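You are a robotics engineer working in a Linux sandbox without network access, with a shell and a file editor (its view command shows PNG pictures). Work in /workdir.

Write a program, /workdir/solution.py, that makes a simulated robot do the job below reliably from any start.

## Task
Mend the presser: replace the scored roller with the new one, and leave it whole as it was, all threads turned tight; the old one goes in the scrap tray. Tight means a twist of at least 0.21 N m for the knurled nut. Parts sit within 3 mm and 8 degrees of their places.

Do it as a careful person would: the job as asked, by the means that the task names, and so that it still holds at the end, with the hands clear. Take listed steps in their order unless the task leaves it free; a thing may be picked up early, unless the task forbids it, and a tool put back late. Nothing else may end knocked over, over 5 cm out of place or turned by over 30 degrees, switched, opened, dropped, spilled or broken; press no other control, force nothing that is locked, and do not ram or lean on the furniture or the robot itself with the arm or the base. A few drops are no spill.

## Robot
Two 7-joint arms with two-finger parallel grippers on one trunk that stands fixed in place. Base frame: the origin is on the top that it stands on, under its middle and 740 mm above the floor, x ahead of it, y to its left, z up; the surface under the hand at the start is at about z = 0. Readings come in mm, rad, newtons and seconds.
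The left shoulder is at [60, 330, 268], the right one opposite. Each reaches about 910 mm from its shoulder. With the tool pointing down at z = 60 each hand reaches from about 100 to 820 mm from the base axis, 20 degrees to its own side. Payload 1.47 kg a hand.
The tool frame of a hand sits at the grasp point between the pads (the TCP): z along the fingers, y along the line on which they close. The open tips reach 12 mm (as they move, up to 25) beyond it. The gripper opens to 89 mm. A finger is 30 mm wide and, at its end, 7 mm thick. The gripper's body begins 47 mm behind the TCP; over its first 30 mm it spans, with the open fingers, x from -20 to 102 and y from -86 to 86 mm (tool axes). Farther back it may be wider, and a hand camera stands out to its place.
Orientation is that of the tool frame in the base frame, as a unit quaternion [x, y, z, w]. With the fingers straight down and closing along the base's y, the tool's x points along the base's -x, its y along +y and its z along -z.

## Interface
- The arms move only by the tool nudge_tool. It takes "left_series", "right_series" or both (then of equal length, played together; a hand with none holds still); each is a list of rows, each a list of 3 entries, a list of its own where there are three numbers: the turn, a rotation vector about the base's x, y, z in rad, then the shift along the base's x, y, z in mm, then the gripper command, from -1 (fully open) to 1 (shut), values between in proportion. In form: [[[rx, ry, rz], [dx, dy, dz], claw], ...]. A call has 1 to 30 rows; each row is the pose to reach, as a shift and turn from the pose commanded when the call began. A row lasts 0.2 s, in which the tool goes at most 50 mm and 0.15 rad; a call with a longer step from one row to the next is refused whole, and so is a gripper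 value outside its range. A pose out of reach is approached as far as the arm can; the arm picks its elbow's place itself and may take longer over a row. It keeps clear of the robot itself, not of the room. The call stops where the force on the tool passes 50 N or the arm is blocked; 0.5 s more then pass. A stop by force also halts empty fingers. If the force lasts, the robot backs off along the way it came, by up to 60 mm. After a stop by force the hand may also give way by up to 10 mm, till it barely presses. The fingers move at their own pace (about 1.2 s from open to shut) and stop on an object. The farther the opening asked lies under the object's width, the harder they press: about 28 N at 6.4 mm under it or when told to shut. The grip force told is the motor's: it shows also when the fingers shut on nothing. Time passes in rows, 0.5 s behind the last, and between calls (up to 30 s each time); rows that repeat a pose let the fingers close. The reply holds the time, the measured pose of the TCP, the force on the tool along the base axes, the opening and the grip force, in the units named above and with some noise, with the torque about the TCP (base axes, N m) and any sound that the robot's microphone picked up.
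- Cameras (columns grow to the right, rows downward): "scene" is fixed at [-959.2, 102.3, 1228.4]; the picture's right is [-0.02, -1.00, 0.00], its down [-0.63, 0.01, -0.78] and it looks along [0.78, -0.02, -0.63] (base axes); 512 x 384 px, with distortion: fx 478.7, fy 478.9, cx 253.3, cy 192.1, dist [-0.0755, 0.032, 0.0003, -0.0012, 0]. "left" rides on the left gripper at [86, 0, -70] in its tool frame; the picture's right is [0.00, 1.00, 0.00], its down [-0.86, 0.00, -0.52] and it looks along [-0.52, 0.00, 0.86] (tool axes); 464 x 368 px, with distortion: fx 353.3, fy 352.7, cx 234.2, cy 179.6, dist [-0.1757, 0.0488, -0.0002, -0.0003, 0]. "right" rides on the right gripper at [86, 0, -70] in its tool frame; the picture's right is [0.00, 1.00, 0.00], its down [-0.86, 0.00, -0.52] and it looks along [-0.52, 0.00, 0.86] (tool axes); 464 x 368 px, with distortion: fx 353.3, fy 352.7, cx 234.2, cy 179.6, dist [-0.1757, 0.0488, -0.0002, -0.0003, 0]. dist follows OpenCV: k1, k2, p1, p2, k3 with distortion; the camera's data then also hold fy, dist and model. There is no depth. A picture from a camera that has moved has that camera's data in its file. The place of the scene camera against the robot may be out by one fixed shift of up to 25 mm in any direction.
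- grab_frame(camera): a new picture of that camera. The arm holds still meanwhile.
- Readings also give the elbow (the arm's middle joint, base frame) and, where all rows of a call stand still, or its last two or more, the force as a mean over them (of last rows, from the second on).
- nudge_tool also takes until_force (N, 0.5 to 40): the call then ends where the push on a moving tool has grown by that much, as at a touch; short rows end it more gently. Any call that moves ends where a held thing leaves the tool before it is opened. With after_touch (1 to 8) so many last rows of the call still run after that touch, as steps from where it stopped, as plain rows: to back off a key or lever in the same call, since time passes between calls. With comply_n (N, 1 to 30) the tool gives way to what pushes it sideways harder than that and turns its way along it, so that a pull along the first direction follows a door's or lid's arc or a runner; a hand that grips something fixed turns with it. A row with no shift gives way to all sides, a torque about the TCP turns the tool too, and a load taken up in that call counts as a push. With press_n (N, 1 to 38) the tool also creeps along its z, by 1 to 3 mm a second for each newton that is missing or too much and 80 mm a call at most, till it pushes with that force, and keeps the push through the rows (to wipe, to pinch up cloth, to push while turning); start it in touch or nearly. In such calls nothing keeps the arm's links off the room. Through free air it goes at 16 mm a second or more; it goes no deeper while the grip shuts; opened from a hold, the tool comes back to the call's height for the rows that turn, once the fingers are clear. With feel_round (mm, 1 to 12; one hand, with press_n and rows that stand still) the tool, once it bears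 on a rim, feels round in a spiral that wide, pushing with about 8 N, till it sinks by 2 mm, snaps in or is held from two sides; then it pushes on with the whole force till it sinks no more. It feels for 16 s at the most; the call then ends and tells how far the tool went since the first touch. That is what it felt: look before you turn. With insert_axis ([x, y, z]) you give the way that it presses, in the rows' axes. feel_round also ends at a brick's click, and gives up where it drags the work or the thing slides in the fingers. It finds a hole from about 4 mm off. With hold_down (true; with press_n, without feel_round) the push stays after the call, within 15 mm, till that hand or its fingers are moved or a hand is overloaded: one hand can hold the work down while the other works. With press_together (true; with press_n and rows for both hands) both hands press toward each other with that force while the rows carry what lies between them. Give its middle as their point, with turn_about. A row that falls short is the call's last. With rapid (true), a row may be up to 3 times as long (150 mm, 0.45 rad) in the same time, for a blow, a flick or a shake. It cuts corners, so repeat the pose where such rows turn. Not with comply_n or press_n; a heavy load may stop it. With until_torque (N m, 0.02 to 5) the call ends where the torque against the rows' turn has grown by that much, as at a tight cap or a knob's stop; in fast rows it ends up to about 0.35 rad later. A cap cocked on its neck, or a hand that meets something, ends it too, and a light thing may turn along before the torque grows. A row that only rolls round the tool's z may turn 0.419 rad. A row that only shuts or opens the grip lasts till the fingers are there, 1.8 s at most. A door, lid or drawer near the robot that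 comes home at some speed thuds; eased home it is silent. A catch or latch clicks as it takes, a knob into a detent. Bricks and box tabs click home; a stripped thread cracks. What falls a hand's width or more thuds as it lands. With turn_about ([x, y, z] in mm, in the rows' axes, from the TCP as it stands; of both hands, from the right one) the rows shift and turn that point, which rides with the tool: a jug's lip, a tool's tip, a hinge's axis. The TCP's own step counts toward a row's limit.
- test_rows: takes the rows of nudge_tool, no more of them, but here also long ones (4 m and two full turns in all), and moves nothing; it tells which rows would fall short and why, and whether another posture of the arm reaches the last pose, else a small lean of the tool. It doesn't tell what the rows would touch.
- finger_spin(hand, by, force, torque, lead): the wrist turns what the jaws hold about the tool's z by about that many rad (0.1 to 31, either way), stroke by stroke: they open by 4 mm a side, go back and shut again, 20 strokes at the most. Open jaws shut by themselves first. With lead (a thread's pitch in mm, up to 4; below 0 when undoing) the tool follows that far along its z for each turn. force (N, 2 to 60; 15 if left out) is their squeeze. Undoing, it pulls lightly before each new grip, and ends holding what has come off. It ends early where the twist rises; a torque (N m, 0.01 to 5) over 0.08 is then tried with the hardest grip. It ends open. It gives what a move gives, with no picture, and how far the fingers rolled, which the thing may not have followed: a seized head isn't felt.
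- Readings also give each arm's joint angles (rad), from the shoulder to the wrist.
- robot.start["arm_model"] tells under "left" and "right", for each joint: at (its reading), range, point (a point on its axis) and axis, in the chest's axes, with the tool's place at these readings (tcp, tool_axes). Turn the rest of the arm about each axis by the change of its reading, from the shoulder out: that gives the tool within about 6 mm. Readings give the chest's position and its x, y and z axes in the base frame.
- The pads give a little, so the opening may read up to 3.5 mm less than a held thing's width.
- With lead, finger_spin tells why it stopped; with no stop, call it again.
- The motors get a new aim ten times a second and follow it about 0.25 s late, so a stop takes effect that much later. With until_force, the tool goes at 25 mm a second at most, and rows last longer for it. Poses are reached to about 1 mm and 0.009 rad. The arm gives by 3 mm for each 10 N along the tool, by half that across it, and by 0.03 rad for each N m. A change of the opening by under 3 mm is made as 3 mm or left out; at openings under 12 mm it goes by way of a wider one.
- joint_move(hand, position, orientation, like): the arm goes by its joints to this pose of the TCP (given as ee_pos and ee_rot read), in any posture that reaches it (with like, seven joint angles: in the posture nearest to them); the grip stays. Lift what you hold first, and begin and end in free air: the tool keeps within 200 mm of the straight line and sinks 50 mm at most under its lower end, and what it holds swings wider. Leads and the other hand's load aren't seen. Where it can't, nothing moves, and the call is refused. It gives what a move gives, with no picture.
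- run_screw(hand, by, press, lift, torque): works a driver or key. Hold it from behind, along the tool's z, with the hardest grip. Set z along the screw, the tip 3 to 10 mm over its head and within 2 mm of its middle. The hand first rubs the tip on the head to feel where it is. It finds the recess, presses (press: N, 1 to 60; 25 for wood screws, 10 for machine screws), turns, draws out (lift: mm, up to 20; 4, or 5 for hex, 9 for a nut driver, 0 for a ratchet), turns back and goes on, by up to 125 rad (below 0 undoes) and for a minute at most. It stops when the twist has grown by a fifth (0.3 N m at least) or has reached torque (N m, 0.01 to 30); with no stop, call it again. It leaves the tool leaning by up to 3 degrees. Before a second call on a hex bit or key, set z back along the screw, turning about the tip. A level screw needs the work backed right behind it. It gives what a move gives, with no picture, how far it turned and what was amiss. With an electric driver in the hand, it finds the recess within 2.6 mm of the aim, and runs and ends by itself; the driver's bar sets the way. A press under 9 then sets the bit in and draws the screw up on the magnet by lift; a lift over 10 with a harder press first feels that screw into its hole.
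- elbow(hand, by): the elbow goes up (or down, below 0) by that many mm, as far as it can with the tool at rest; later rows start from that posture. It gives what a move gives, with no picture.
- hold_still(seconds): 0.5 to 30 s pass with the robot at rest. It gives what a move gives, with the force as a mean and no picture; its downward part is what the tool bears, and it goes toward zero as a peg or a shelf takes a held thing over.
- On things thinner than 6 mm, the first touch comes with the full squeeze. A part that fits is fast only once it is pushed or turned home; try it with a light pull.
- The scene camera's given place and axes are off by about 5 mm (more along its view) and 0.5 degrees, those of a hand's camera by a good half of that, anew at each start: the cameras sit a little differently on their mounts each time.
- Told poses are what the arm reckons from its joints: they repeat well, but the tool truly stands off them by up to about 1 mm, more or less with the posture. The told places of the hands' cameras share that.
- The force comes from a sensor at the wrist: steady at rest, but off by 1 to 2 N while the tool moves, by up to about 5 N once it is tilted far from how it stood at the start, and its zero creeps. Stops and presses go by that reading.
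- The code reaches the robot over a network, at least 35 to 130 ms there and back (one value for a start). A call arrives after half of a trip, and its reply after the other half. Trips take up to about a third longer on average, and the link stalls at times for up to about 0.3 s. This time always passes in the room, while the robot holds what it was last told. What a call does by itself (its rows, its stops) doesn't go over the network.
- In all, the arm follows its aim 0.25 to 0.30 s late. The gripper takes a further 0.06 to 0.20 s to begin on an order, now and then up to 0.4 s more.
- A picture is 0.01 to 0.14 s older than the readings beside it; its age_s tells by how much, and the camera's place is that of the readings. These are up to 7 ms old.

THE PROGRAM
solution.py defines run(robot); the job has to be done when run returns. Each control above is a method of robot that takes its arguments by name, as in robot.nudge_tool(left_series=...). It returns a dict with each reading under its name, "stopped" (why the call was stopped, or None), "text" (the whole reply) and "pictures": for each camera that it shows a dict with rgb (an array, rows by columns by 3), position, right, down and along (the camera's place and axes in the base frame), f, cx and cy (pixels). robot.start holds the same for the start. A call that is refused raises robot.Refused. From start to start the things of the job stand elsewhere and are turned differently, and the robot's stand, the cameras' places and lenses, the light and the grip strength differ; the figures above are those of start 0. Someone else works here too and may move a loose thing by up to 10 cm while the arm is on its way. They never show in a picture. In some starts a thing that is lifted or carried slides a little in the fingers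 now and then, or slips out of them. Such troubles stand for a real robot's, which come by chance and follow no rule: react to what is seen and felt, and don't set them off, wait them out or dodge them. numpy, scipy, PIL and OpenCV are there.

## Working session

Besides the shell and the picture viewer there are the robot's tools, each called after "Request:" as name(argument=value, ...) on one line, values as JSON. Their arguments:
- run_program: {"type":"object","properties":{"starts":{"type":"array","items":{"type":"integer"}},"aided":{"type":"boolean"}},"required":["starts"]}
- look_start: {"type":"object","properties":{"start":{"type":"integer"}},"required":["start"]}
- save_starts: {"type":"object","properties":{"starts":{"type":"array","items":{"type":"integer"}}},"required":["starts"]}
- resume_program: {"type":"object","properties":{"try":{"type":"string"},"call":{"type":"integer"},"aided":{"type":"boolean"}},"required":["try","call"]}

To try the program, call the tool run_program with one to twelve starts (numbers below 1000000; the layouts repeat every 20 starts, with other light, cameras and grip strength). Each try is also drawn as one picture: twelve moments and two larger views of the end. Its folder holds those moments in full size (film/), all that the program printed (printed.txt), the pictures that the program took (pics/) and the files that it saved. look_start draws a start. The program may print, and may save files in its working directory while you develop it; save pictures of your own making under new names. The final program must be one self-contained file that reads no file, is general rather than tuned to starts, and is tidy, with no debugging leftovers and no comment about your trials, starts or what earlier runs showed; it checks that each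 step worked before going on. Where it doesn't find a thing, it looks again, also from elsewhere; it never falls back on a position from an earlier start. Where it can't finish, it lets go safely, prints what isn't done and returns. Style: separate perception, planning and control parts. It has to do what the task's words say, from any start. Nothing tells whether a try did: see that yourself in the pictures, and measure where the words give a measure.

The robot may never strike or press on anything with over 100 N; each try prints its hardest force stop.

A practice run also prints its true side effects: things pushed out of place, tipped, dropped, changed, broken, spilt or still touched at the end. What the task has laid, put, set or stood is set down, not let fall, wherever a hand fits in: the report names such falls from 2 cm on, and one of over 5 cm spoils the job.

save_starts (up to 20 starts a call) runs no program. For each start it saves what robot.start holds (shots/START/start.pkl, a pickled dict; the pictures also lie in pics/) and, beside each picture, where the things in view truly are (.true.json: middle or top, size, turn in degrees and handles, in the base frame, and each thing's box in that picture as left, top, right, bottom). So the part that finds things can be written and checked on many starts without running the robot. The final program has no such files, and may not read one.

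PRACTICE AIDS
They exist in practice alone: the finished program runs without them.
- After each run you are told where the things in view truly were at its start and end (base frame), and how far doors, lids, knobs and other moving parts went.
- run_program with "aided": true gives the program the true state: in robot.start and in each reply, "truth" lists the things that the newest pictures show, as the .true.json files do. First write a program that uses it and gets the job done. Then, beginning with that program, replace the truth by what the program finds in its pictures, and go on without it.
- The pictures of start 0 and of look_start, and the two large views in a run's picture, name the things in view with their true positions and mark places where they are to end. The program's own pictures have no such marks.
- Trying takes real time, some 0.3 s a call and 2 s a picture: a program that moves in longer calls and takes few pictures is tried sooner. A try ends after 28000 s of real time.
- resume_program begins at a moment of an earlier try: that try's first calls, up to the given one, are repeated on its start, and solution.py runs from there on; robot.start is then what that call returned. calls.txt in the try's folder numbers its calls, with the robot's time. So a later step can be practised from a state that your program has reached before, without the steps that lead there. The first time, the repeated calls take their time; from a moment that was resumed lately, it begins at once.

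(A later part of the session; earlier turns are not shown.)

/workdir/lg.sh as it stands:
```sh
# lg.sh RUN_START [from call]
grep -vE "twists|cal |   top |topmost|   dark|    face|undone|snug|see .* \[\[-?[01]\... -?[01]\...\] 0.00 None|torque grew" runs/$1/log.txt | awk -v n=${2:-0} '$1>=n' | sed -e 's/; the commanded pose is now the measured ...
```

Request:
run_program(starts=[60,62,73,66,67,72], aided=true)

```text
start 60: the program ran to its end; ended at 459 s after 326 calls; force stops 0; side effects: none; picture: runs/028_start60/film.png
truly, at the start (base frame, mm): roller middle [239.0, -132.0, 35.0], turned 88.0 degrees; retaining washer middle [259.0, 81.0, 131.0], turned -135.0 degrees; knurled nut middle [259.0, 81.0, 144.0], turned -135.0 degrees; scored roller middle [259.0, 81.0, 91.0], turned -135.0 degrees; scrap top [363.0, 221.0, 4.0], turned -151.0 degrees; scrap tray middle [363.0, 221.0, 20.0], turned -151.0 degrees
truly, at the end (base frame, mm): roller middle [178.0, -69.0, 26.0], turned 177.0 degrees; retaining washer middle [259.0, 81.0, 131.0], turned -135.0 degrees; knurled nut middle [259.0, 81.0, 144.0], turned -135.0 degrees; scored roller middle [259.0, 81.0, 91.0], turned -135.0 degrees; scrap top [363.0, 221.0, 4.0], turned -151.0 degrees
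Trouble: the new roller slipped from the hand.
Trouble: the new roller slipped from the hand.
Trouble: row 1 steps farther than a row can; nothing moved.
Trouble: the right arm stopped: stopped in row 14 (right hand): the arm was blocked (forearm on something outside); the commanded pose is now the measured one.
Trouble: the right arm stopped: stopped in row 5 (right hand): the arm was blocked (forearm on something outside); the commanded pose is now the measured one.
Trouble: the right arm stopped: stopped in row 5 (right hand): the arm was blocked (forearm on something outside); the commanded pose is now the measured one.
Trouble: the right arm stopped: stopped in row 5 (right hand): the arm was blocked (forearm on something outside); the commanded pose is now the measured one.
Trouble: the right arm stopped: stopped in row 4 (right hand): the arm was blocked (forearm on something outside); the commanded pose is now the measured one.
round 2 FAILED

start 62: the program ran to its end; ended at 233 s after 154 calls; force stops 0; side effects: none; picture: runs/028_start62/film.png
truly, at the start (base frame, mm): roller middle [147.0, -152.0, 35.0], turned 127.0 degrees; retaining washer middle [188.0, 10.0, 131.0], turned -135.0 degrees; knurled nut middle [188.0, 10.0, 144.0], turned -135.0 degrees; scored roller middle [188.0, 10.0, 91.0], turned -135.0 degrees; scrap top [214.0, 188.0, 4.0], turned -149.0 degrees; leaflet middle [555.0, 41.0, 133.0], turned -146.0 degrees; scrap tray middle [214.0, 188.0, 20.0], turned -149.0 degrees
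truly, at the end (base frame, mm): roller middle [564.0, 457.0, 26.0], turned 118.0 degrees; retaining washer middle [188.0, 10.0, 131.0], turned -135.0 degrees; knurled nut middle [188.0, 10.0, 144.0], turned -135.0 degrees; scored roller middle [188.0, 10.0, 91.0], turned -135.0 degrees; scrap top [214.0, 188.0, 4.0], turned -149.0 degrees
Trouble: no hand gets to where the new roller is needed.
Trouble: no hand gets to where the new roller is needed.
Trouble: no hand gets to where the new roller is needed.
Trouble: no hand gets to where the new roller is needed.
Trouble: no hand gets to where the new roller is needed.
Trouble: no hand gets to where the new roller is needed.
round 1 FAILED

start 73: the program ran to its end; ended at 656 s after 475 calls; force stops 0; side effects: none; picture: runs/028_start73/film.png
truly, at the start (base frame, mm): roller middle [151.0, 34.0, 35.0], turned -78.0 degrees; retaining washer middle [330.0, 151.0, 131.0], turned -135.0 degrees; knurled nut middle [330.0, 151.0, 144.0], turned -135.0 degrees; scored roller middle [330.0, 151.0, 91.0], turned -135.0 degrees; scrap top [433.0, 312.0, 4.0], turned -102.0 degrees; scrap tray middle [433.0, 312.0, 20.0], turned -102.0 degrees
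truly, at the end (base frame, mm): roller middle [390.0, -119.0, 35.0], turned -26.0 degrees; retaining washer middle [330.0, 151.0, 131.0], turned -135.0 degrees; knurled nut middle [330.0, 151.0, 144.0], turned -135.0 degrees; scored roller middle [330.0, 151.0, 91.0], turned -135.0 degrees; scrap top [433.0, 312.0, 4.0], turned -102.0 degrees; spindle grease tin middle [193.0, -504.0, 33.0], turned -121.0 degrees
all rounds done

start 66: the program ran to its end; ended at 833 s after 675 calls; force stops 0; side effects: none; picture: runs/028_start66/film.png
truly, at the start (base frame, mm): roller middle [103.0, -132.0, 35.0], turned -146.0 degrees; retaining washer middle [188.0, 10.0, 131.0], turned -135.0 degrees; knurled nut middle [188.0, 10.0, 144.0], turned -135.0 degrees; scored roller middle [188.0, 10.0, 91.0], turned -135.0 degrees; scrap top [323.0, 117.0, 4.0], turned -166.0 degrees; leaflet middle [574.0, 40.0, 133.0], turned -135.0 degrees; scrap tray middle [323.0, 117.0, 20.0], turned -166.0 degrees
truly, at the end (base frame, mm): roller middle [278.0, 250.0, 35.0], turned 65.0 degrees; retaining washer middle [188.0, 10.0, 131.0], turned -135.0 degrees; knurled nut middle [188.0, 10.0, 144.0], turned -135.0 degrees; scored roller middle [188.0, 10.0, 91.0], turned -135.0 degrees; scrap top [323.0, 117.0, 4.0], turned -166.0 degrees
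no place
all rounds done

start 67: the program ran to its end; ended at 1069 s after 700 calls; force stops 0; side effects: none; picture: runs/028_start67/film.png
truly, at the start (base frame, mm): roller middle [58.0, -144.0, 35.0], turned 129.0 degrees; retaining washer middle [188.0, 10.0, 131.0], turned -135.0 degrees; knurled nut middle [188.0, 10.0, 144.0], turned -135.0 degrees; scored roller middle [188.0, 10.0, 91.0], turned -135.0 degrees; scrap top [354.0, 105.0, 4.0], turned -95.0 degrees; scrap tray middle [354.0, 105.0, 20.0], turned -95.0 degrees; leaflet middle [642.0, 58.0, 133.0], turned -135.0 degrees
truly, at the end (base frame, mm): roller middle [399.0, -171.0, 35.0], turned 134.0 degrees; retaining washer middle [188.0, 10.0, 131.0], turned -135.0 degrees; knurled nut middle [188.0, 10.0, 144.0], turned -135.0 degrees; scored roller middle [188.0, 10.0, 91.0], turned -135.0 degrees; scrap top [349.0, 105.0, 4.0], turned -92.0 degrees
no place
Trouble: the right hand met something on its way.
Trouble: the new roller could not be picked up.
Trouble: the right arm stopped: stopped in row 10 (right hand): the arm was blocked; the commanded pose is now the measured one.
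all rounds done

start 72: the program ran to its end; ended at 1562 s after 1170 calls; force stops 0; side effects: none; picture: runs/028_start72/film.png
truly, at the start (base frame, mm): roller middle [177.0, -65.0, 35.0], turned 35.0 degrees; retaining washer middle [176.0, 190.0, 131.0], turned -90.0 degrees; knurled nut middle [176.0, 190.0, 144.0], turned -90.0 degrees; scored roller middle [176.0, 190.0, 91.0], turned -90.0 degrees; leaflet middle [486.0, 501.0, 133.0], turned -89.0 degrees; scrap tray middle [256.0, 486.0, 20.0], turned -65.0 degrees
truly, at the end (base frame, mm): roller middle [256.0, 10.0, 25.0], turned 81.0 degrees; retaining washer middle [176.0, 190.0, 131.0], turned -90.0 degrees; knurled nut middle [176.0, 190.0, 144.0], turned -90.0 degrees; scored roller middle [176.0, 190.0, 91.0], turned -90.0 degrees; scrap top [256.0, 486.0, 4.0], turned -65.0 degrees; scrap tray middle [256.0, 486.0, 20.0], turned -65.0 degrees
Trouble: the new roller could not be taken from straight above.
Trouble: the new roller could not be taken from straight above.
Trouble: the new roller could not be taken from straight above.
Trouble: the new roller could not be taken from straight above.
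Trouble: the new roller could not be taken from straight above.
Trouble: the new roller could not be taken from straight above.
round 2 FAILED
```

```bash
cd /workdir && cat > tl.sh <<'E'
# tl.sh RUN_START [from] [to] : short log of recoveries
sh lg.sh $1 ${2:-0} 400 | awk -v n=${3:-99999} '$1<=n' | grep -v -E "confirm|see .* \[\[-?[0-2]\.[0-9]+ -?[0-2]\.[0-9]+\]| hold |in hand|now leaflet|TROUBLE the (left|right) arm|grasp new roller 5[5-7]" | sed -E 's/\(the readings are from after the stop\)//; s/stopped in row/row/; s/the force on the tool passed its limit at//; s/the arm was blocked \(forearm on something outside\)/blocked/; s/new roller/NR/; s/([0-9]{2,})\.[0-9]{2}/\1/g; s/ hand out of reach, approached as far as the arm can//; s/\(1 is at the shoulder\)//; s/ was \[.*//' | cut -c1-170
E
sh tl.sh 028_start60 97 | grep -v " way "; echo; sh tl.sh 028_start62 120 | head -12
```

```text
97 101s STEP round 0
98 101s stance NR left 0.00 0.00 0.00 -37 0.00 [242 -129] 16
103 108s see NR [[-3.78 -2.35] 0.00 None]
116 126s LAY [158 -28] -1.68 1.00 -170
121 138s STEP round 1
126 144s     now roller [177 -22 26] tilt 101
126 144s search NR 0.92 [[166 -18] 0.00 -0.22]
127 144s stance NR left 1.05 0.00 0.00 -20 0.00 [166 -18] 16
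145 170s park NR [168 -69] 0.52 0.00 168 0.00
147 173s   ! width 57 -> 46 NR [168 -70 69]
147 173s   > left row 6 (left hand): the held thing left the tool [] [168 -70 69] 46 
147 173s TROUBLE the NR slipped from the hand
156 186s     now roller [182 -74 25] tilt 101
156 186s search NR 0.94 [[173 -68] 0.00 -0.48]
157 186s stance NR left 0.81 -0.30 0.00 -78 0.00 [173 -68] 16
175 213s park NR [168 -99] -2.09 1.15 30 4.15
177 220s   ! width 56 -> 43 NR [168 -97 53]
177 220s   > left row 27 (left hand): the held thing left the tool [] [168 -97 53] 43 
177 220s TROUBLE the NR slipped from the hand
186 235s     now roller [194 -104 35] tilt 0
186 235s search NR 1.00 [[193 -103] 0.00 None]
187 235s stance NR left 0.26 0.00 0.00 -37 0.00 [193 -103] 16
205 261s LAY [98 -82] -1.44 1.00 -167
210 272s STEP round 2
215 276s     now roller [271 -81 26] tilt 101
215 276s search NR 0.93 [[277 -88] 0.00 1.96]
219 282s closer NR 0.94 [[274 -89] 0.00 1.98]
222 289s stance NR right -0.46 0.00 50 28 0.00 [274 -89] 16
223 290s   gently 7 16
240 320s   grasp NR 74
242 322s park NR [168 -99] -1.05 0.00 177 0.04
247 329s down NR True -0.30
255 338s     now roller [166 -99 26] tilt 101
255 338s search NR 0.97 [[166 -106] 0.00 1.63]
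256 338s stance NR right 0.50 -0.30 0.00 -80 31 [166 -106] 16
274 364s park NR [288 -189] -1.57 1.15 32 3.92
276 368s   > right row 2 (right hand): blocked [the right forearm leant on something, up to 37 N] [168 -107 46] 57 
277 369s   > right None [the right forearm leant on something, up to 9 N] [166 -106 47] 57 
278 370s   > right row 4 (right hand): blocked [the right forearm leant on something, up to 79 N] [166 -108 101] 57 
279 372s   > right row 3 (right hand): blocked [the right forearm leant on something, up to 49 N] [166 -105 103] 57 
282 375s park NR [228 -129] -2.09 1.15 29 487
284 379s   > right row 5 (right hand): blocked [the right forearm leant on something, up to 39 N] [183 -86 218] 57 
284 379s TROUBLE row 1 steps farther than a row can; nothing moved
287 385s park NR [168 -69] -1.57 -0.18 177 25
292 397s down NR True 0.89
298 407s   > right row 14 (right hand): blocked [the right forearm leant on something, up to 19 N] [167 -68 407] 79 
299 409s   > right None [the right forearm leant on something, up to 26 N] [169 -69 389] 79 
303 416s   > right row 5 (right hand): blocked [the right forearm leant on something, up to 17 N] [168 -69 405] 79 
304 418s   > right None [the right forearm leant on something, up to 12 N] [169 -69 391] 79 
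308 424s   > right row 5 (right hand): blocked [the right forearm leant on something, up to 22 N] [168 -68 406] 79 
309 426s   > right None [the right forearm leant on something, up to 13 N] [168 -70 392] 79 
313 433s   > right row 5 (right hand): blocked [the right forearm leant on something, up to 15 N] [168 -69 407] 79 
314 435s   > right None [the right forearm leant on something, up to 15 N] [169 -69 392] 79 
318 442s   > right row 4 (right hand): blocked [the right forearm leant on something, up to 19 N] [168 -69 406] 79 
319 444s   > right None [the right forearm leant on something, up to 13 N] [168 -69 393] 79 
323 452s   > right row 7 (right hand): the arm was blocked [the right forearm leant on something, up to 16 N] [257 -213 450] 79 
324 455s   > right None [the right forearm leant on something, up to 9 N] [222 -146 449] 79 

123 155s LAY [414 219] -1.82 1.00 -121
124 155s way NR [147 -151 54] [414 219] [77 101 125 160 195 230 265 300 335 335 335 335 335 335 335 335 335 335 300 265 230]
124 155s   gently 9 21
131 183s STEP round 1
136 189s     now roller [564 457 26] tilt 101
136 189s search NR 0.74 [[576 464] 0.00 -2.60]
140 195s closer NR 0.98 [[574 462] 0.00 -2.59]
140 195s TROUBLE no hand gets to where the NR is needed
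142 203s TROUBLE no hand gets to where the NR is needed
144 208s TROUBLE no hand gets to where the NR is needed
146 213s TROUBLE no hand gets to where the NR is needed
148 219s TROUBLE no hand gets to where the NR is needed
```

```bash
cd /workdir && sh tl.sh 028_start72 97 400 | grep -v " way " | head -44; echo; sh tl.sh 028_start67 97 | grep -v -E " way |search|down |now roller" | head -70
```

```text
103 106s LAY [310 59] 0.73 1.25 -5.45
108 116s STEP round 1
113 120s     now roller [286 69 26] tilt 101
113 120s search NR 0.97 [[297 68] 0.00 3.06]
114 120s stance NR left -2.39 -0.30 0.00 -59 86 [297 68] 16
132 149s park NR [176 70] 0.00 -0.30 167 42
136 170s down NR True -0.20
144 179s     now roller [181 60 25] tilt 101
144 179s search NR 0.98 [[176 69] 0.00 -1.15]
145 179s stance NR left -0.00 -0.30 0.00 -82 16 [176 69] 16
163 205s park NR [296 40] 1.57 1.15 24 2.85
168 215s down NR True 0.14
172 219s stance NR left 0.00 0.00 0.00 -39 0.00 [296 40] 16
177 226s     now roller [296 40 35] tilt 0
190 245s LAY [298 -28] 0.33 1.00 -37
195 252s STEP round 2
200 256s     now roller [254 50 26] tilt 101
200 256s search NR 0.97 [[264 51] 0.00 -3.00]
201 256s stance NR left 1.08 0.00 0.00 -16 0.00 [264 51] 16
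219 283s park NR [266 10] 1.05 0.00 172 0.00
224 289s down NR True 0.30
232 299s     now roller [255 14 26] tilt 101
232 299s search NR 0.97 [[265 14] 0.00 -3.05]
233 299s stance NR left 1.08 0.00 0.00 -36 0.00 [265 14] 16
251 325s park NR [266 10] 1.05 0.00 170 0.00
256 332s down NR True 0.10
264 342s     now roller [256 4.00 26] tilt 101
264 342s search NR 0.98 [[266 4.45] 0.00 -3.13]
265 342s stance NR left 1.01 0.00 0.00 -36 0.00 [266 4.45] 16
283 368s park NR [266 10] 1.05 0.00 170 0.00
288 374s down NR True 0.00
296 384s     now roller [256 8.00 26] tilt 101
296 384s search NR 0.96 [[265 7.88] 0.00 -3.09]
297 384s stance NR left 1.05 0.00 0.00 -36 0.00 [265 7.88] 16
315 410s park NR [266 10] 1.05 0.00 170 0.00
320 416s down NR True -0.10
328 426s search NR 0.96 [[266 9.89] 0.00 -3.09]
329 426s stance NR left 1.05 0.00 0.00 -36 0.00 [266 9.89] 16
347 453s park NR [266 10] 1.05 0.00 170 0.00
352 459s down NR True 0.00
355 464s TROUBLE the NR could not be taken from straight above
362 474s search NR 0.96 [[266 9.60] 0.00 -3.08]
363 474s stance NR left 1.06 0.00 0.00 -36 0.00 [266 9.60] 16
381 501s park NR [266 10] 1.05 0.00 170 0.00

97 106s STEP round 0
120 116s stance NR right -1.05 -0.45 0.00 17 2.70 [52 -140] 16
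125 129s see NR [[6.32 -4.00] 0.00 None]
138 144s park NR [188 99] 0.00 -0.45 40 13
147 160s stance NR right 0.00 0.00 0.00 -26 0.00 [188 99] 16
166 183s park NR [188 99] 0.00 0.00 23 0.00
174 194s STEP round 1
175 194s stance NR right 0.00 0.00 0.00 -26 0.00 [188 99] 16
193 217s LAY [56 -125] 1.92 1.00 201
198 229s STEP round 2
212 245s stance NR left 0.96 -0.30 0.00 -40 0.00 [88 -84] 3
230 273s park NR [458 -200] 1.05 1.15 65 8.94
242 297s stance NR right 1.83 0.00 0.00 -33 41 [458 -200] 16
243 298s   gently 14 22
245 308s TROUBLE the right hand met something on its way
248 313s stance NR right 2.62 0.00 0.00 -31 47 [458 -200] 16
249 314s   gently 11 16
254 324s see NR [[-11 3.47] 0.00 None]
267 342s LAY [62 175] 0.35 1.00 109
268 342s   gently 11 26
274 368s STEP round 3
282 382s stance NR left 0.42 -0.45 0.00 -68 7.48 [86 163] 16
300 407s park NR [458 -200] 1.05 1.15 72 19
312 432s stance NR right 2.62 0.00 0.00 -31 29 [457 -200] 16
313 433s   gently 19 28
332 469s LAY [217 159] 0.91 1.00 124
333 469s   gently 14 22
339 499s STEP round 4
347 512s stance NR left -0.49 -0.45 0.00 43 3.07 [255 146] 16
362 533s   touched [255 145 57] [255 146 32]
372 548s stance NR right -2.44 -0.30 0.00 55 0.00 [255 149] 16
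373 549s   gently 14 30
391 586s   touched [256 150 55] [255 149 31]
401 604s stance NR left -0.52 -0.17 0.00 83 1.66 [254 146] 16
416 625s   touched [253 146 55] [254 146 29]
426 640s stance NR right -2.48 -0.45 0.00 89 0.00 [254 150] 16
427 641s   gently 14 30
445 678s   touched [255 150 50] [254 150 32]
453 688s stance NR right 0.63 0.17 0.00 100 0.00 [253 146] 16
468 710s   touched [254 147 52] [253 146 29]
478 726s stance NR left 2.58 0.00 0.00 102 2.87 [253 146] 16
493 746s   touched [253 146 54] [253 146 28]
495 750s TROUBLE the NR could not be picked up
505 769s stance NR right -2.49 -0.17 15 111 0.00 [254 149] 16
506 770s   gently 14 30
524 806s   touched [255 150 59] [254 149 29]
532 817s stance NR right -0.95 0.00 50 103 0.00 [252 146] 16
548 842s   grasp NR 75
550 843s park NR [188 159] -2.09 0.00 211 1.35
566 870s stance NR left -1.45 -0.45 0.00 -73 6.82 [195 165] 16
584 898s park NR [458 -200] 1.05 1.15 73 20
595 922s stance NR right 2.62 0.00 0.00 -31 39 [458 -200] 16
596 923s   gently 19 28
612 956s   > right row 10 (right hand): the arm was blocked [the right forearm leant on something, up to 13 N] [459 -200 47] 79 
621 965s stance NR right 1.83 0.00 0.00 14 3.66 [459 -200] 16
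634 983s see NR None
642 986s stance NR right -1.05 0.50 0.00 16 0.00 [459 -200] 16
643 988s   gently 20 25
662 1017s park NR [398 -170] -1.05 0.50 23 0.00
671 1028s stance NR right -0.79 0.00 0.00 -37 1.69 [397 -170] 16
689 1052s park NR [398 -170] -1.05 0.00 18 1.06
```

```bash
cd /workdir && wc -l src/*.py && cat src/a_head.py src/b_see.py
```

```text
  165 src/a_head.py
  331 src/b_see.py
  262 src/c_plan.py
  316 src/d_arm.py
  566 src/e_job.py
   46 src/z_dev.py
 1686 total
"""Mend the presser: take off nut, washer and scored roller, fit the new roller and rebuild.

Lengths are in mm and angles in rad, in the base frame unless stated otherwise. A hand's
"heading" is the way its camera side faces; its "twist" is that heading measured from the
line that runs from the arm's foot to the hand.
"""
from dataclasses import dataclass
from functools import cache
from heapq import heappop, heappush
from itertools import chain, groupby, product

import cv2
import numpy as np
from scipy.optimize import least_squares, minimize
from scipy.spatial.transform import Rotation


# ======================================================================================
# The things of the job
# ======================================================================================

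@dataclass(frozen=True)
class Part:
    """A round part with a bore, as it stands upright."""
    name: str
    profile: tuple      # (height, radius) along its side, from the underside up
    bore: float         # radius of the hole
    seat: float         # height of its underside on the presser
    grip: float         # height of the TCP over its underside when it is held
    opening: float      # of the jaws, to pass round it
    slant: float = 0.0  # of its axis from upright when it lies on its side; 0 if it cannot

    @property
    def height(self):
        return self.profile[-1][0]

    @property
    def face(self):
        return self.profile[-1][1]

    @property
    def radius(self):
        return max(radius for _, radius in self.profile)


ROLLER_PROFILE = ((0, 27), (5, 29), (20, 28.8), (45, 24), (70, 17.4))
NUT = Part("knurled nut", ((0, 15.3), (9, 16), (18, 15.3)), 5.75, 135, 28, 54, np.pi / 2)
WASHER = Part("retaining washer", ((0, 21.2), (4, 22), (8, 21.2)), 5.9, 127, 25.5, 66)
NEW_ROLLER = Part("new roller", ROLLER_PROFILE, 9.2, 56, 38, 80, 1.76)
OLD_ROLLER = Part("scored roller", ROLLER_PROFILE, 9.2, 56, 51, 80, 1.76)

STUD_TOP, STUD_END = 151.0, 4.1     # height and radius of the flat end of the threaded stud
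THREAD_PITCH, THREAD_LENGTH = 1.5, 9.0
THREAD_MOUTH = NUT.seat + THREAD_LENGTH   # height of the nut's underside where it meets the thread
TORQUE_AIM, TORQUE_LEAST = 0.36, 0.27   # N m; both leave a margin over what counts as tight
BEAM_TOP, BEAM_HALF_WIDTH, BEAM_BACK, BEAM_FRONT = 50.0, 25.0, -27.0, 197.0
CLAMPS, CLAMP_HALF, CLAMP_TOP = (75.0, 170.0), (13.0, 51.0), 66.0
TRAY_HALF, TRAY_RIM, TRAY_FLOOR = np.array([75.0, 65.0]), 40.0, 4.0

MIDDLE = (280.0, 60.0)              # of the ground that the arms work on
FULL_OPENING = 88.8
LYING_GRIP = 28.0                   # height of the TCP for a part that lies on its side
PALM, WRIST = 47.0, 247.0           # from the TCP back to the gripper's body and to the wrist
FOREARM = 342.0                     # from the wrist to the bend beside the elbow
TRAVEL_HEIGHT = 235.0               # of an empty hand's TCP, well over the presser
HIGH = 335.0                        # the same for ways over things of unknown height
SURVEY_HEIGHT = 420.0
REST_HEIGHT = 450.0
CAMERA_DOWN_LEAN = 0.54             # with this lean of the tool its camera looks straight down
RIGHTING_LEAN = 1.15                # with this lean a part that was taken lying is stood up


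class Trouble(Exception):
    """A step did not go as planned."""


class Blocked(Trouble):
    """An arm did not get to the end of a move."""


class Lost(Trouble):
    """The held part is no longer between the jaws."""

    def __init__(self, part, place):
        super().__init__(f"the {part.name} slipped from the hand")
        self.part, self.place = part, place


def wrap(angle):
    return (angle + np.pi) % (2 * np.pi) - np.pi


def unit(angle):
    return np.stack([np.cos(angle), np.sin(angle)], -1)


def distance(a, b):
    return float(np.linalg.norm(np.subtract(a[:2], b[:2])))


def at(spot, z):
    return np.array([spot[0], spot[1], z], float)


def tool_axes(heading, lean=0.0):
    """Axes (as columns) of a tool that points down, leant about its closing line."""
    c, s = unit(heading)
    level = np.array([[c, s, 0], [s, -c, 0], [0, 0, -1.0]])
    return level @ Rotation.from_rotvec([0, lean, 0]).as_matrix()


@dataclass(frozen=True)
class Hold:
    """How the jaws go round a part, against the usual way, and how much that counts against it."""
    cost: float = 0.0
    narrower: float = 0.0
    higher: float = 0.0
    endwise: bool = False


@dataclass
class Pose:
    """How a part rests on a level surface: upright, or on its side with its top end toward yaw."""
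    part: Part
    spot: np.ndarray    # under the point of its axis at which it is taken
    level: float = 0.0
    yaw: float | None = None

    @property
    def lying(self):
        return self.yaw is not None

    @property
    def top(self):
        return self.level + (2 * self.part.radius if self.lying else self.part.height)

    def axes(self):
        """The part's own axes as columns, the last one along its bore."""
        return Rotation.from_euler("ZY", [self.yaw, self.part.slant]).as_matrix() if self.lying else np.eye(3)

    def surface(self):
        """Points on rings round the part's side."""
        rays = unit(np.arange(20) * np.pi / 10)
        points = np.vstack([np.insert(radius * rays, 2, height - self.part.height / 3, axis=1)
                            for height, radius in self.part.profile]) @ self.axes().T
        return points + at(self.spot, self.level - points[:, 2].min())

    def rights_from(self, heading, lean):
        """Whether the lying part, taken with that heading and lean, comes near enough to upright at RIGHTING_LEAN."""
        if not self.lying or lean + self.part.slant > RIGHTING_LEAN + 0.45:
            return False
        facing, reversible = np.cos(heading - self.yaw), self.part.profile[0][1] == self.part.face
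        return bool(facing > 0.7 or reversible and facing < -0.7)

    def holds(self):
        """The holds to choose from: a tall part may also be taken by its upper end or, lying, by both ends."""
        holds = [Hold(), Hold(15, narrower=12)]
        if self.part.height > 60:
            holds.append(Hold(50, self.part.opening - FULL_OPENING, endwise=True) if self.lying else Hold(70, 16, higher=24))
        return holds

    def grip_point(self, hold=Hold(), lean=0.0):
        """Where the TCP goes to take the part; a leant hand needs more room for its fingertips."""
        spot = self.spot + unit(self.yaw) * self.part.height / 6 if hold.endwise else self.spot
        return at(spot, self.level + (LYING_GRIP if self.lying else self.part.grip) + hold.higher + 10 * abs(lean))


# ======================================================================================
# Perception
# ======================================================================================

def usual_tint(tints):
    """The commonest warm, pale tint, which is the table's."""
    near = (np.abs(tints[:, 0]) < 0.25) & (np.abs(tints[:, 1] + 0.28) < 0.22)
    for _ in range(3):
        usual = np.median(tints[near], axis=0) if near.any() else np.zeros(2)
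        near = np.linalg.norm(tints - usual, axis=-1) < 0.05
    return usual


class View:
    """One picture of a hand camera, with its geometry and its colours against the table's."""

    def __init__(self, picture, mount, table_tint=None):
        self.picture = picture
        self.remount(mount)
        self.lens = np.array([[picture["f"], 0, picture["cx"]], [0, picture["fy"], picture["cy"]], [0, 0, 1.0]])
        self.dist = np.array(picture["dist"], float)
        rgb = np.asarray(picture["rgb"], np.float32)
        self.sharp = np.sqrt(cv2.GaussianBlur(rgb, (0, 0), 0.7) + 6)
        self.light = np.log(cv2.GaussianBlur(rgb.mean(-1), (0, 0), 0.7) + 6)
        red, green, blue = np.log(cv2.GaussianBlur(rgb, (0, 0), 1.3) + 6).transpose(2, 0, 1)
        tint = np.dstack([red - green, blue - (red + green) / 2])
        self.table_tint = usual_tint(tint[self.light > 4]) if table_tint is None else table_tint
        self.redness, self.blueness = cv2.split((tint - self.table_tint).astype(np.float32))
        table = (np.hypot(self.redness, self.blueness) < 0.05) & (self.light > 3.7)
        self.bare = cv2.medianBlur(table.astype(np.uint8), 5).astype(np.float32)
        self.shade = np.median(self.light[table] if table.any() else self.light) - self.light

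    def remount(self, mount):
        told = np.array([self.picture[name] for name in ("right", "down", "along")], float)
        self.position = np.array(self.picture["position"], float) + mount[:3] @ told
        self.axes = Rotation.from_rotvec(mount[3:]).as_matrix() @ told

    def project(self, points):
        local = (points - self.position) @ self.axes.T
        flat = np.clip(local[..., :2] / np.maximum(local[..., 2:], 1), -1.3, 1.3)
        x, y, (k1, k2, p1, p2, k3) = flat[..., 0], flat[..., 1], self.dist
        r = x * x + y * y
        gain = 1 + r * (k1 + r * (k2 + r * k3))
        bent = np.stack([x * gain + 2 * p1 * x * y + p2 * (r + 2 * x * x),
                         y * gain + 2 * p2 * x * y + p1 * (r + 2 * y * y)], -1)
        return bent * self.lens[[0, 1], [0, 1]] + self.lens[:2, 2]

    def hit(self, pixels, z):
        """Where the rays through the pixels meet the level z."""
        flat = cv2.undistortPoints(np.array(pixels, float).reshape(-1, 1, 2), self.lens, self.dist)
        rays = np.insert(flat.reshape(-1, 2), 2, 1, axis=1) @ self.axes
        return (self.position + rays * (z - self.position[2]) / rays[:, 2:])[:, :2]

    def sample(self, layer, points, outside=0.0):
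        """A layer of the picture at a two-dimensional array of points in space."""
        pixels = self.project(points).astype(np.float32)
        return cv2.remap(layer, pixels[..., 0], pixels[..., 1], cv2.INTER_LINEAR, borderValue=[outside] * 3)

    def covers(self, points):
        return self.sample(np.ones_like(self.light), points) > 0.99

    def bare_behind(self, points):
        return self.sample(self.bare, points) > 0.5


def level_grid(centre, z, reach, step):
    """Points of a square at height z; columns run along x and rows along y."""
    steps = np.arange(-int(reach / step), int(reach / step) + 1) * step
    x, y = np.meshgrid(centre[0] + steps, centre[1] + steps)
    return np.dstack([x, y, np.full_like(x, z)])


def correlate(image, kernel):
    return cv2.filter2D(image.astype(np.float32), -1, kernel.astype(np.float32), borderType=cv2.BORDER_CONSTANT)


def ring_mean(image, inner, outer, step):
    """For each point of a level grid, the mean of image over a ring round it."""
    radii = np.linalg.norm(level_grid((0, 0), 0, outer, step), axis=-1)
    ring = (radii >= inner) & (radii <= outer)
    return correlate(image, ring / ring.sum())


def box_mean(image, yaw, along, across, step):
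    """For each point of a level grid, the mean of image over a turned rectangle beside it."""
    grid = level_grid((0, 0), 0, np.hypot(np.abs(along).max(), np.abs(across).max()), step)[..., :2]
    a, b = grid @ unit(yaw), grid @ unit(yaw + np.pi / 2)
    box = (a >= along[0]) & (a <= along[1]) & (b >= across[0]) & (b <= across[1])
    return correlate(image, box / box.sum())


def ramp(value, low, high):
    return np.clip((value - low) / (high - low), 0, 1)


def peak(score):
    return np.unravel_index(score.argmax(), score.shape)


def agreed(views, layer_of, grid):
    """Mean of a layer over the views that cover each point; heights other than the grid's blur."""
    total = sum(view.sample(layer_of(view).astype(np.float32), grid) for view in views)
    return total / np.maximum(sum(view.covers(grid).astype(float) for view in views), 1)


def find_presser(views, centre=MIDDLE, step=5.0):
    """The axle's place and the beam's direction: a blue bar with a dark roller and a nut on its end."""
    def layer(z, layer_of):
        return agreed(views, layer_of, level_grid(centre, z, 450, step))

    blue = layer(BEAM_TOP, lambda view: view.blueness > 0.6)
    bare = layer(BEAM_TOP, lambda view: view.bare)
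    nut = ring_mean(layer(NUT.seat + NUT.height, lambda view: (view.blueness < -0.15) | (view.light > 5.3)), 0, 14, step)
    roller = ring_mean(layer(85, lambda view: (1 - view.bare) * (view.blueness < 0.6)), 0, 22, step)
    best = (0.0, None, None)
    for yaw in np.radians(np.arange(0, 360, 5)):
        bar = box_mean(blue, yaw, (30, BEAM_FRONT), (-20, 20), step)
        flanks = sum(box_mean(bare, yaw, (-20, BEAM_FRONT), side, step) for side in ((-70, -35), (35, 70))) / 2
        score = bar * flanks * nut * roller
        if score.max() > best[0]:
            best = (score.max(), level_grid(centre, 0, 450, step)[peak(score)][:2], yaw)
    return best[1:] if best[0] > 0.04 else None


def find_tray(views, centre=(280, 200), reach=500, step=3.0):
    """The tray's middle and turn: a red rectangle of its size with no table showing in it."""
    grid = level_grid(centre, 0.75 * TRAY_RIM, reach, step)
    red = agreed(views, lambda view: (view.redness > 0.3) & (view.blueness > -0.6), grid)
    bare = agreed(views, lambda view: view.bare, grid)
    best = (0.0, None, None)
    for yaw in np.radians(np.arange(0, 180, 5)):
        score = box_mean(red - bare, yaw, TRAY_HALF[0] * np.array([-1, 1]), TRAY_HALF[1] * np.array([-1, 1]), step)
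        if score.max() > best[0]:
            best = (score.max(), grid[peak(score)][:2], yaw)
    return best[1:] if best[0] > 0.35 else None


def roundness(image, radius, step):
    """For each point of a level grid, how much of a circle of that radius round it is an edge."""
    gx, gy = (cv2.Sobel(image, cv2.CV_32F, 1 - k, k) / (8 * step) for k in (0, 1))
    weight = 1 / ((gx * gx + gy * gy).sum(-1) + 0.25 ** 2)
    grid = level_grid((0, 0), 0, radius + 2 * step, step)
    band = np.maximum(0, 1 - np.abs(np.linalg.norm(grid, axis=-1) - radius) / (1.2 * step))
    double = 2 * np.arctan2(grid[..., 1], grid[..., 0])
    return (correlate((gx * gx - gy * gy).sum(-1) * weight, band * np.cos(double))
            + correlate(2 * (gx * gy).sum(-1) * weight, band * np.sin(double))) / band.sum()


def find_face(view, part, z, near, reach, allowed=None):
    """The likeliest allowed place of a part's top face at height z within reach of near, with its score."""
    step = 1.0 if reach > 20 else 0.5
    grid = level_grid(near, z, reach + part.face + 4, step)
    image = view.sample(view.sharp, grid)

    def face_mean(layer):
        return ring_mean(view.sample(layer, grid), part.bore + 2, part.face - 2, step)

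    shape = (np.maximum(roundness(image, part.bore, step), 0) + 0.1) * (np.maximum(roundness(image, part.face, step), 0) + 0.1)
    blueness, light, shade = face_mean(view.blueness), face_mean(view.light), face_mean(view.shade)
    depth = light - ring_mean(view.sample(view.light, grid), 0, part.bore - 1.5, step)
    glare = ramp(light, 5.2, 5.4)
    if part is NUT:
        colour = np.maximum(ramp(-blueness, 0.1, 0.3) * ramp(-face_mean(view.redness), -0.6, -0.4), glare)
    elif part is WASHER:
        colour = ramp(blueness, 0.05, 0.12) * ramp(-blueness, -0.6, -0.45) * ramp(light, 3.4, 3.8)
    elif part is NEW_ROLLER:
        colour = ramp(blueness, -0.03, 0.02) * ramp(-blueness, -0.4, -0.3) * ramp(depth, 0.15, 0.5) * ramp(-shade, -0.35, -0.15)
    else:
        colour = ramp(shade, 0.2, 0.4) * ramp(blueness, 0.0, 0.05)
    score = np.sqrt(shape) * colour * (np.linalg.norm(grid[..., :2] - near[:2], axis=-1) <= reach)
    score *= ring_mean(view.covers(grid), 0, part.bore + 3, step) > 0.99
    if allowed:
        score *= allowed(grid)
    return grid[peak(score)][:2], float(score.max())


def fit_rims(view, centre, z, rims, windows=(2.2, 1.4, 1.2)):
    """Fits concentric edges on the level z; gives their middle, their radii and the share that fitted.

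    A rim is (radius, sign): the sign is 1 where it is darker inside, -1 where lighter, else 0.
    """
    rays = unit(np.arange(120) * 2 * np.pi / 120)
    terms = np.vstack([np.c_[rays, np.tile(which, (len(rays), 1))] for which in np.eye(len(rims))])
    circles = np.r_[centre[:2], [radius for radius, _ in rims]]
    signs = terms[:, 2:] @ [sign for _, sign in rims]
    for window in windows:
        offsets = np.arange(-window, window + 0.01, 0.1)
        radii = (terms[:, 2:] @ circles[2:])[:, None] + offsets
        points = np.insert(circles[:2] + terms[:, None, :2] * radii[..., None], 2, z, axis=-1)
        change = np.gradient(cv2.blur(view.sample(view.sharp, points), (5, 3)), axis=1) * 10
        slope = np.linalg.norm(change, axis=-1) * (change.sum(-1) * signs[:, None] >= 0)
        crest = np.maximum(slope - 0.5 * slope.max(1, keepdims=True), 0) + 1e-9
        shifts = crest @ offsets / crest.sum(1)
        weights = (ramp(slope.max(1), 0.2, 1.0) * view.covers(points).all(1)
                   * (np.abs(offsets[slope.argmax(1)]) < window - 0.15))
        update = np.zeros_like(circles)
        for tolerance in (1.5, 0.8, 0.5, 0.4, 0.4):
            trust = weights / (1 + ((shifts - terms @ update) / tolerance) ** 2) ** 2
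            update = np.linalg.solve(terms.T * trust @ terms + 0.2 * np.eye(len(circles)), terms.T * trust @ shifts)
        circles += update
    return circles[:2], circles[2:], float(trust.mean())


def fit_face(view, part, z, centre):
    """The middle of a top face taken to lie at z, the height that its size speaks for, and the share that fitted."""
    centre, (bore, face), share = fit_rims(view, centre, z, [(part.bore, 1), (part.face, 0)])
    middle, _, bore_share = fit_rims(view, centre, z, [(bore, 1)], (1.0, 1.0))
    if bore_share > 0.7 and distance(middle, centre) < 0.8 and part.radius < 25:
        centre = middle
    return centre, view.position[2] - (view.position[2] - z) * part.face / face, share


def likeness(view, part):
    """How much each pixel has the colour of a part's side."""
    if part is NUT:
        layer = ramp(-view.blueness, 0.05, 0.25) * ramp(-view.redness, -0.6, -0.4)
    elif part is NEW_ROLLER:
        layer = ramp(view.blueness - view.redness, 0.04, 0.11) * ramp(-view.blueness, -0.3, -0.2) * ramp(-view.shade, -0.7, -0.4)
    else:
        layer = ramp(view.blueness - view.redness, 0.04, 0.11) * ramp(-view.blueness, -0.6, -0.45) * ramp(view.shade, 0.3, 0.6)
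    return layer.astype(np.float32)


def outline_match(view, layer, pose):
    """How much a layer falls off across the outline of a part in that pose, and the share of it that is in view."""
    corners = cv2.convexHull(view.project(pose.surface()).astype(np.float32))[:, 0]
    corners = np.vstack([corners, corners[:1]])
    run = np.r_[0, np.cumsum(np.linalg.norm(np.diff(corners, axis=0), axis=-1))]
    outline = np.stack([np.interp(np.arange(60) * run[-1] / 60, run, corners[:, k]) for k in (0, 1)], -1)
    pixels = outline.mean(0) + (outline - outline.mean(0)) * np.array([0.6, 0.8, 0.93, 1.07, 1.2])[:, None, None]
    values = cv2.remap(layer, *cv2.split(pixels.astype(np.float32)), cv2.INTER_LINEAR).mean(1)
    return float(values @ [0.25, 0.35, 0.4, -0.55, -0.45]), ((outline > 0) & (outline < layer.shape[::-1])).all(-1).mean()


def find_lying(view, part, level, near, reach, allowed):
    """The likeliest pose of a part that lies on its side within reach of near, with its score."""
    layer, step = likeness(view, part), part.radius / 10
    grid = level_grid(near, level + part.radius, reach + 3 * part.radius, step)
    seen, outer = view.sample(layer, grid), np.hypot(part.radius, part.height / 2) + 4
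    blobs = ((ring_mean(seen, 0, 0.7 * min(part.radius, part.height / 2), step) - ring_mean(seen, outer, outer + 12, step))
             * ring_mean(view.sample(view.bare, grid) + (view.sample(view.redness, grid) > 0.5), outer, outer + 12, step)
             * allowed(grid) * (np.linalg.norm(grid[..., :2] - near[:2], axis=-1) <= reach))
    if blobs.max() < 0.1:
        return None, 0.0

    def pose(unknown):
        yaw = unknown[2] / part.radius
        return Pose(part, unknown[:2] - unit(yaw) * part.height / 6, level, wrap(yaw))

    guesses = [np.r_[grid[peak(blobs)][:2], part.radius * k * np.pi / 4] for k in range(8)]
    fit = min((minimize(lambda unknown: -outline_match(view, layer, pose(unknown))[0], guess, method="Nelder-Mead",
                        options=dict(initial_simplex=guess + step * np.eye(4, 3) * [2, 2, 4], xatol=0.3, fatol=0.003))
               for guess in guesses), key=lambda fit: fit.fun)
    return pose(fit.x), -fit.fun


def find_upright(view, part, near, reach, surfaces):
    """The pose of a part that stands within reach of near on one of the surfaces, or None."""
    (spot, score), level = max(((find_face(view, part, level + part.height, near, reach, allowed), level)
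                                for level, allowed in surfaces), key=lambda found: found[0][1])
    note("    face", part.name, spot, level, score)
    return Pose(part, fit_face(view, part, level + part.height, spot)[0], level) if score > 0.65 else None


def find_loose(view, part, surfaces):
    """The likeliest pose of a part in a picture from high above, with a score of 1 where there is no doubt."""
    pose = find_upright(view, part, view.position, 400, surfaces)
    if pose or not part.slant:
        return pose, float(pose is not None)
    return max((find_lying(view, part, level, view.position, 400, allowed) for level, allowed in surfaces),
               key=lambda found: found[1])


def find_again(view, pose, surfaces):
    """Where a part is now that was seen in that pose, or None; a lying one is only confirmed."""
    if not pose.lying:
        return find_upright(view, pose.part, pose.spot, 130, surfaces)
    match, share = outline_match(view, likeness(view, pose.part), pose)
    note("    confirm", match, share)
    return pose if match >= 0.35 * share else None


def find_stud(view, near, reach):
    """The middle of the stud's end as it shows inside the seated nut, or None."""
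    centre, score = find_face(view, NUT, NUT.seat + NUT.height, near, reach)
    if score < 0.6:
        return None
    centre = fit_rims(view, centre, NUT.seat + NUT.height, [(NUT.bore, 1), (NUT.face, 0)])[0]
    middle, _, share = fit_rims(view, centre, STUD_TOP, [(STUD_END, -1)], (1.2, 0.9, 0.9))
    return middle if share > 0.4 else centre


def topmost_part(view, axle, beam_angle):
    """The uppermost part on the axle, or None where the axle is bare."""
    for part, lift in ((NUT, 0), (NUT, THREAD_LENGTH / 2), (NUT, THREAD_LENGTH), (WASHER, 0)):
        if find_face(view, part, part.seat + part.height + lift, axle, 3)[1] > 0.5:
            return part
    beam = level_grid(axle, BEAM_TOP, 60, 2.0)
    along, across = ((beam[..., :2] - axle) @ unit(beam_angle + turn) for turn in (0, np.pi / 2))
    passing = beam + (view.position - beam) * 20 / (view.position[2] - BEAM_TOP)
    behind_roller = ((along > BEAM_BACK + 2) & (np.abs(across) < BEAM_HALF_WIDTH - 2) & (np.hypot(along, across) > 23)
                     & (np.linalg.norm(passing[..., :2] - axle, axis=-1) < NEW_ROLLER.radius - 3))
    note("   top", behind_roller.sum(), (view.sample(view.blueness, beam)[behind_roller] > 0.6).mean(), np.median(view.sample(view.shade, beam)[behind_roller]))
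    if (view.sample(view.blueness, beam)[behind_roller] > 0.6).mean() > 0.25:
        return None
    return OLD_ROLLER if np.median(view.sample(view.shade, beam)[behind_roller]) > 0.6 else NEW_ROLLER


def tray_holds_roller(view, tray):
    """Whether something dark and of a roller's size shows inside the tray."""
    centre, yaw = tray
    grid = level_grid(centre, 0.75 * TRAY_RIM, 100, 2.0)
    inside = (np.abs((grid[..., :2] - centre) @ unit(np.array([yaw, yaw + np.pi / 2])).T) < TRAY_HALF - 5).all(-1)
    dark = (view.sample(view.redness, grid) < 0.12) & (view.sample(view.shade, grid) > 0.6)
    note("   dark", (dark & inside).sum() * 4)
    return (dark & inside).sum() * 2.0 ** 2 > 1600


def calibrate(views, pixels, axle):
    """The axle's place and the camera's true mounting, from views of the nut from all round."""
    def errors(unknown):
        misses = []
        for view, pixel in zip(views, pixels):
            view.remount(unknown[2:])
            misses.append(view.project(at(unknown, STUD_TOP)) - pixel)
        return np.r_[np.hstack(misses) / 0.4, unknown[2:] / np.repeat([3.0, 0.005], 3)]

    fit = least_squares(errors, np.r_[axle, np.zeros(6)], loss="soft_l1", x_scale=np.repeat([1, 1, 0.003], [2, 3, 3]))
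    return fit.x[:2], fit.x[2:]
```

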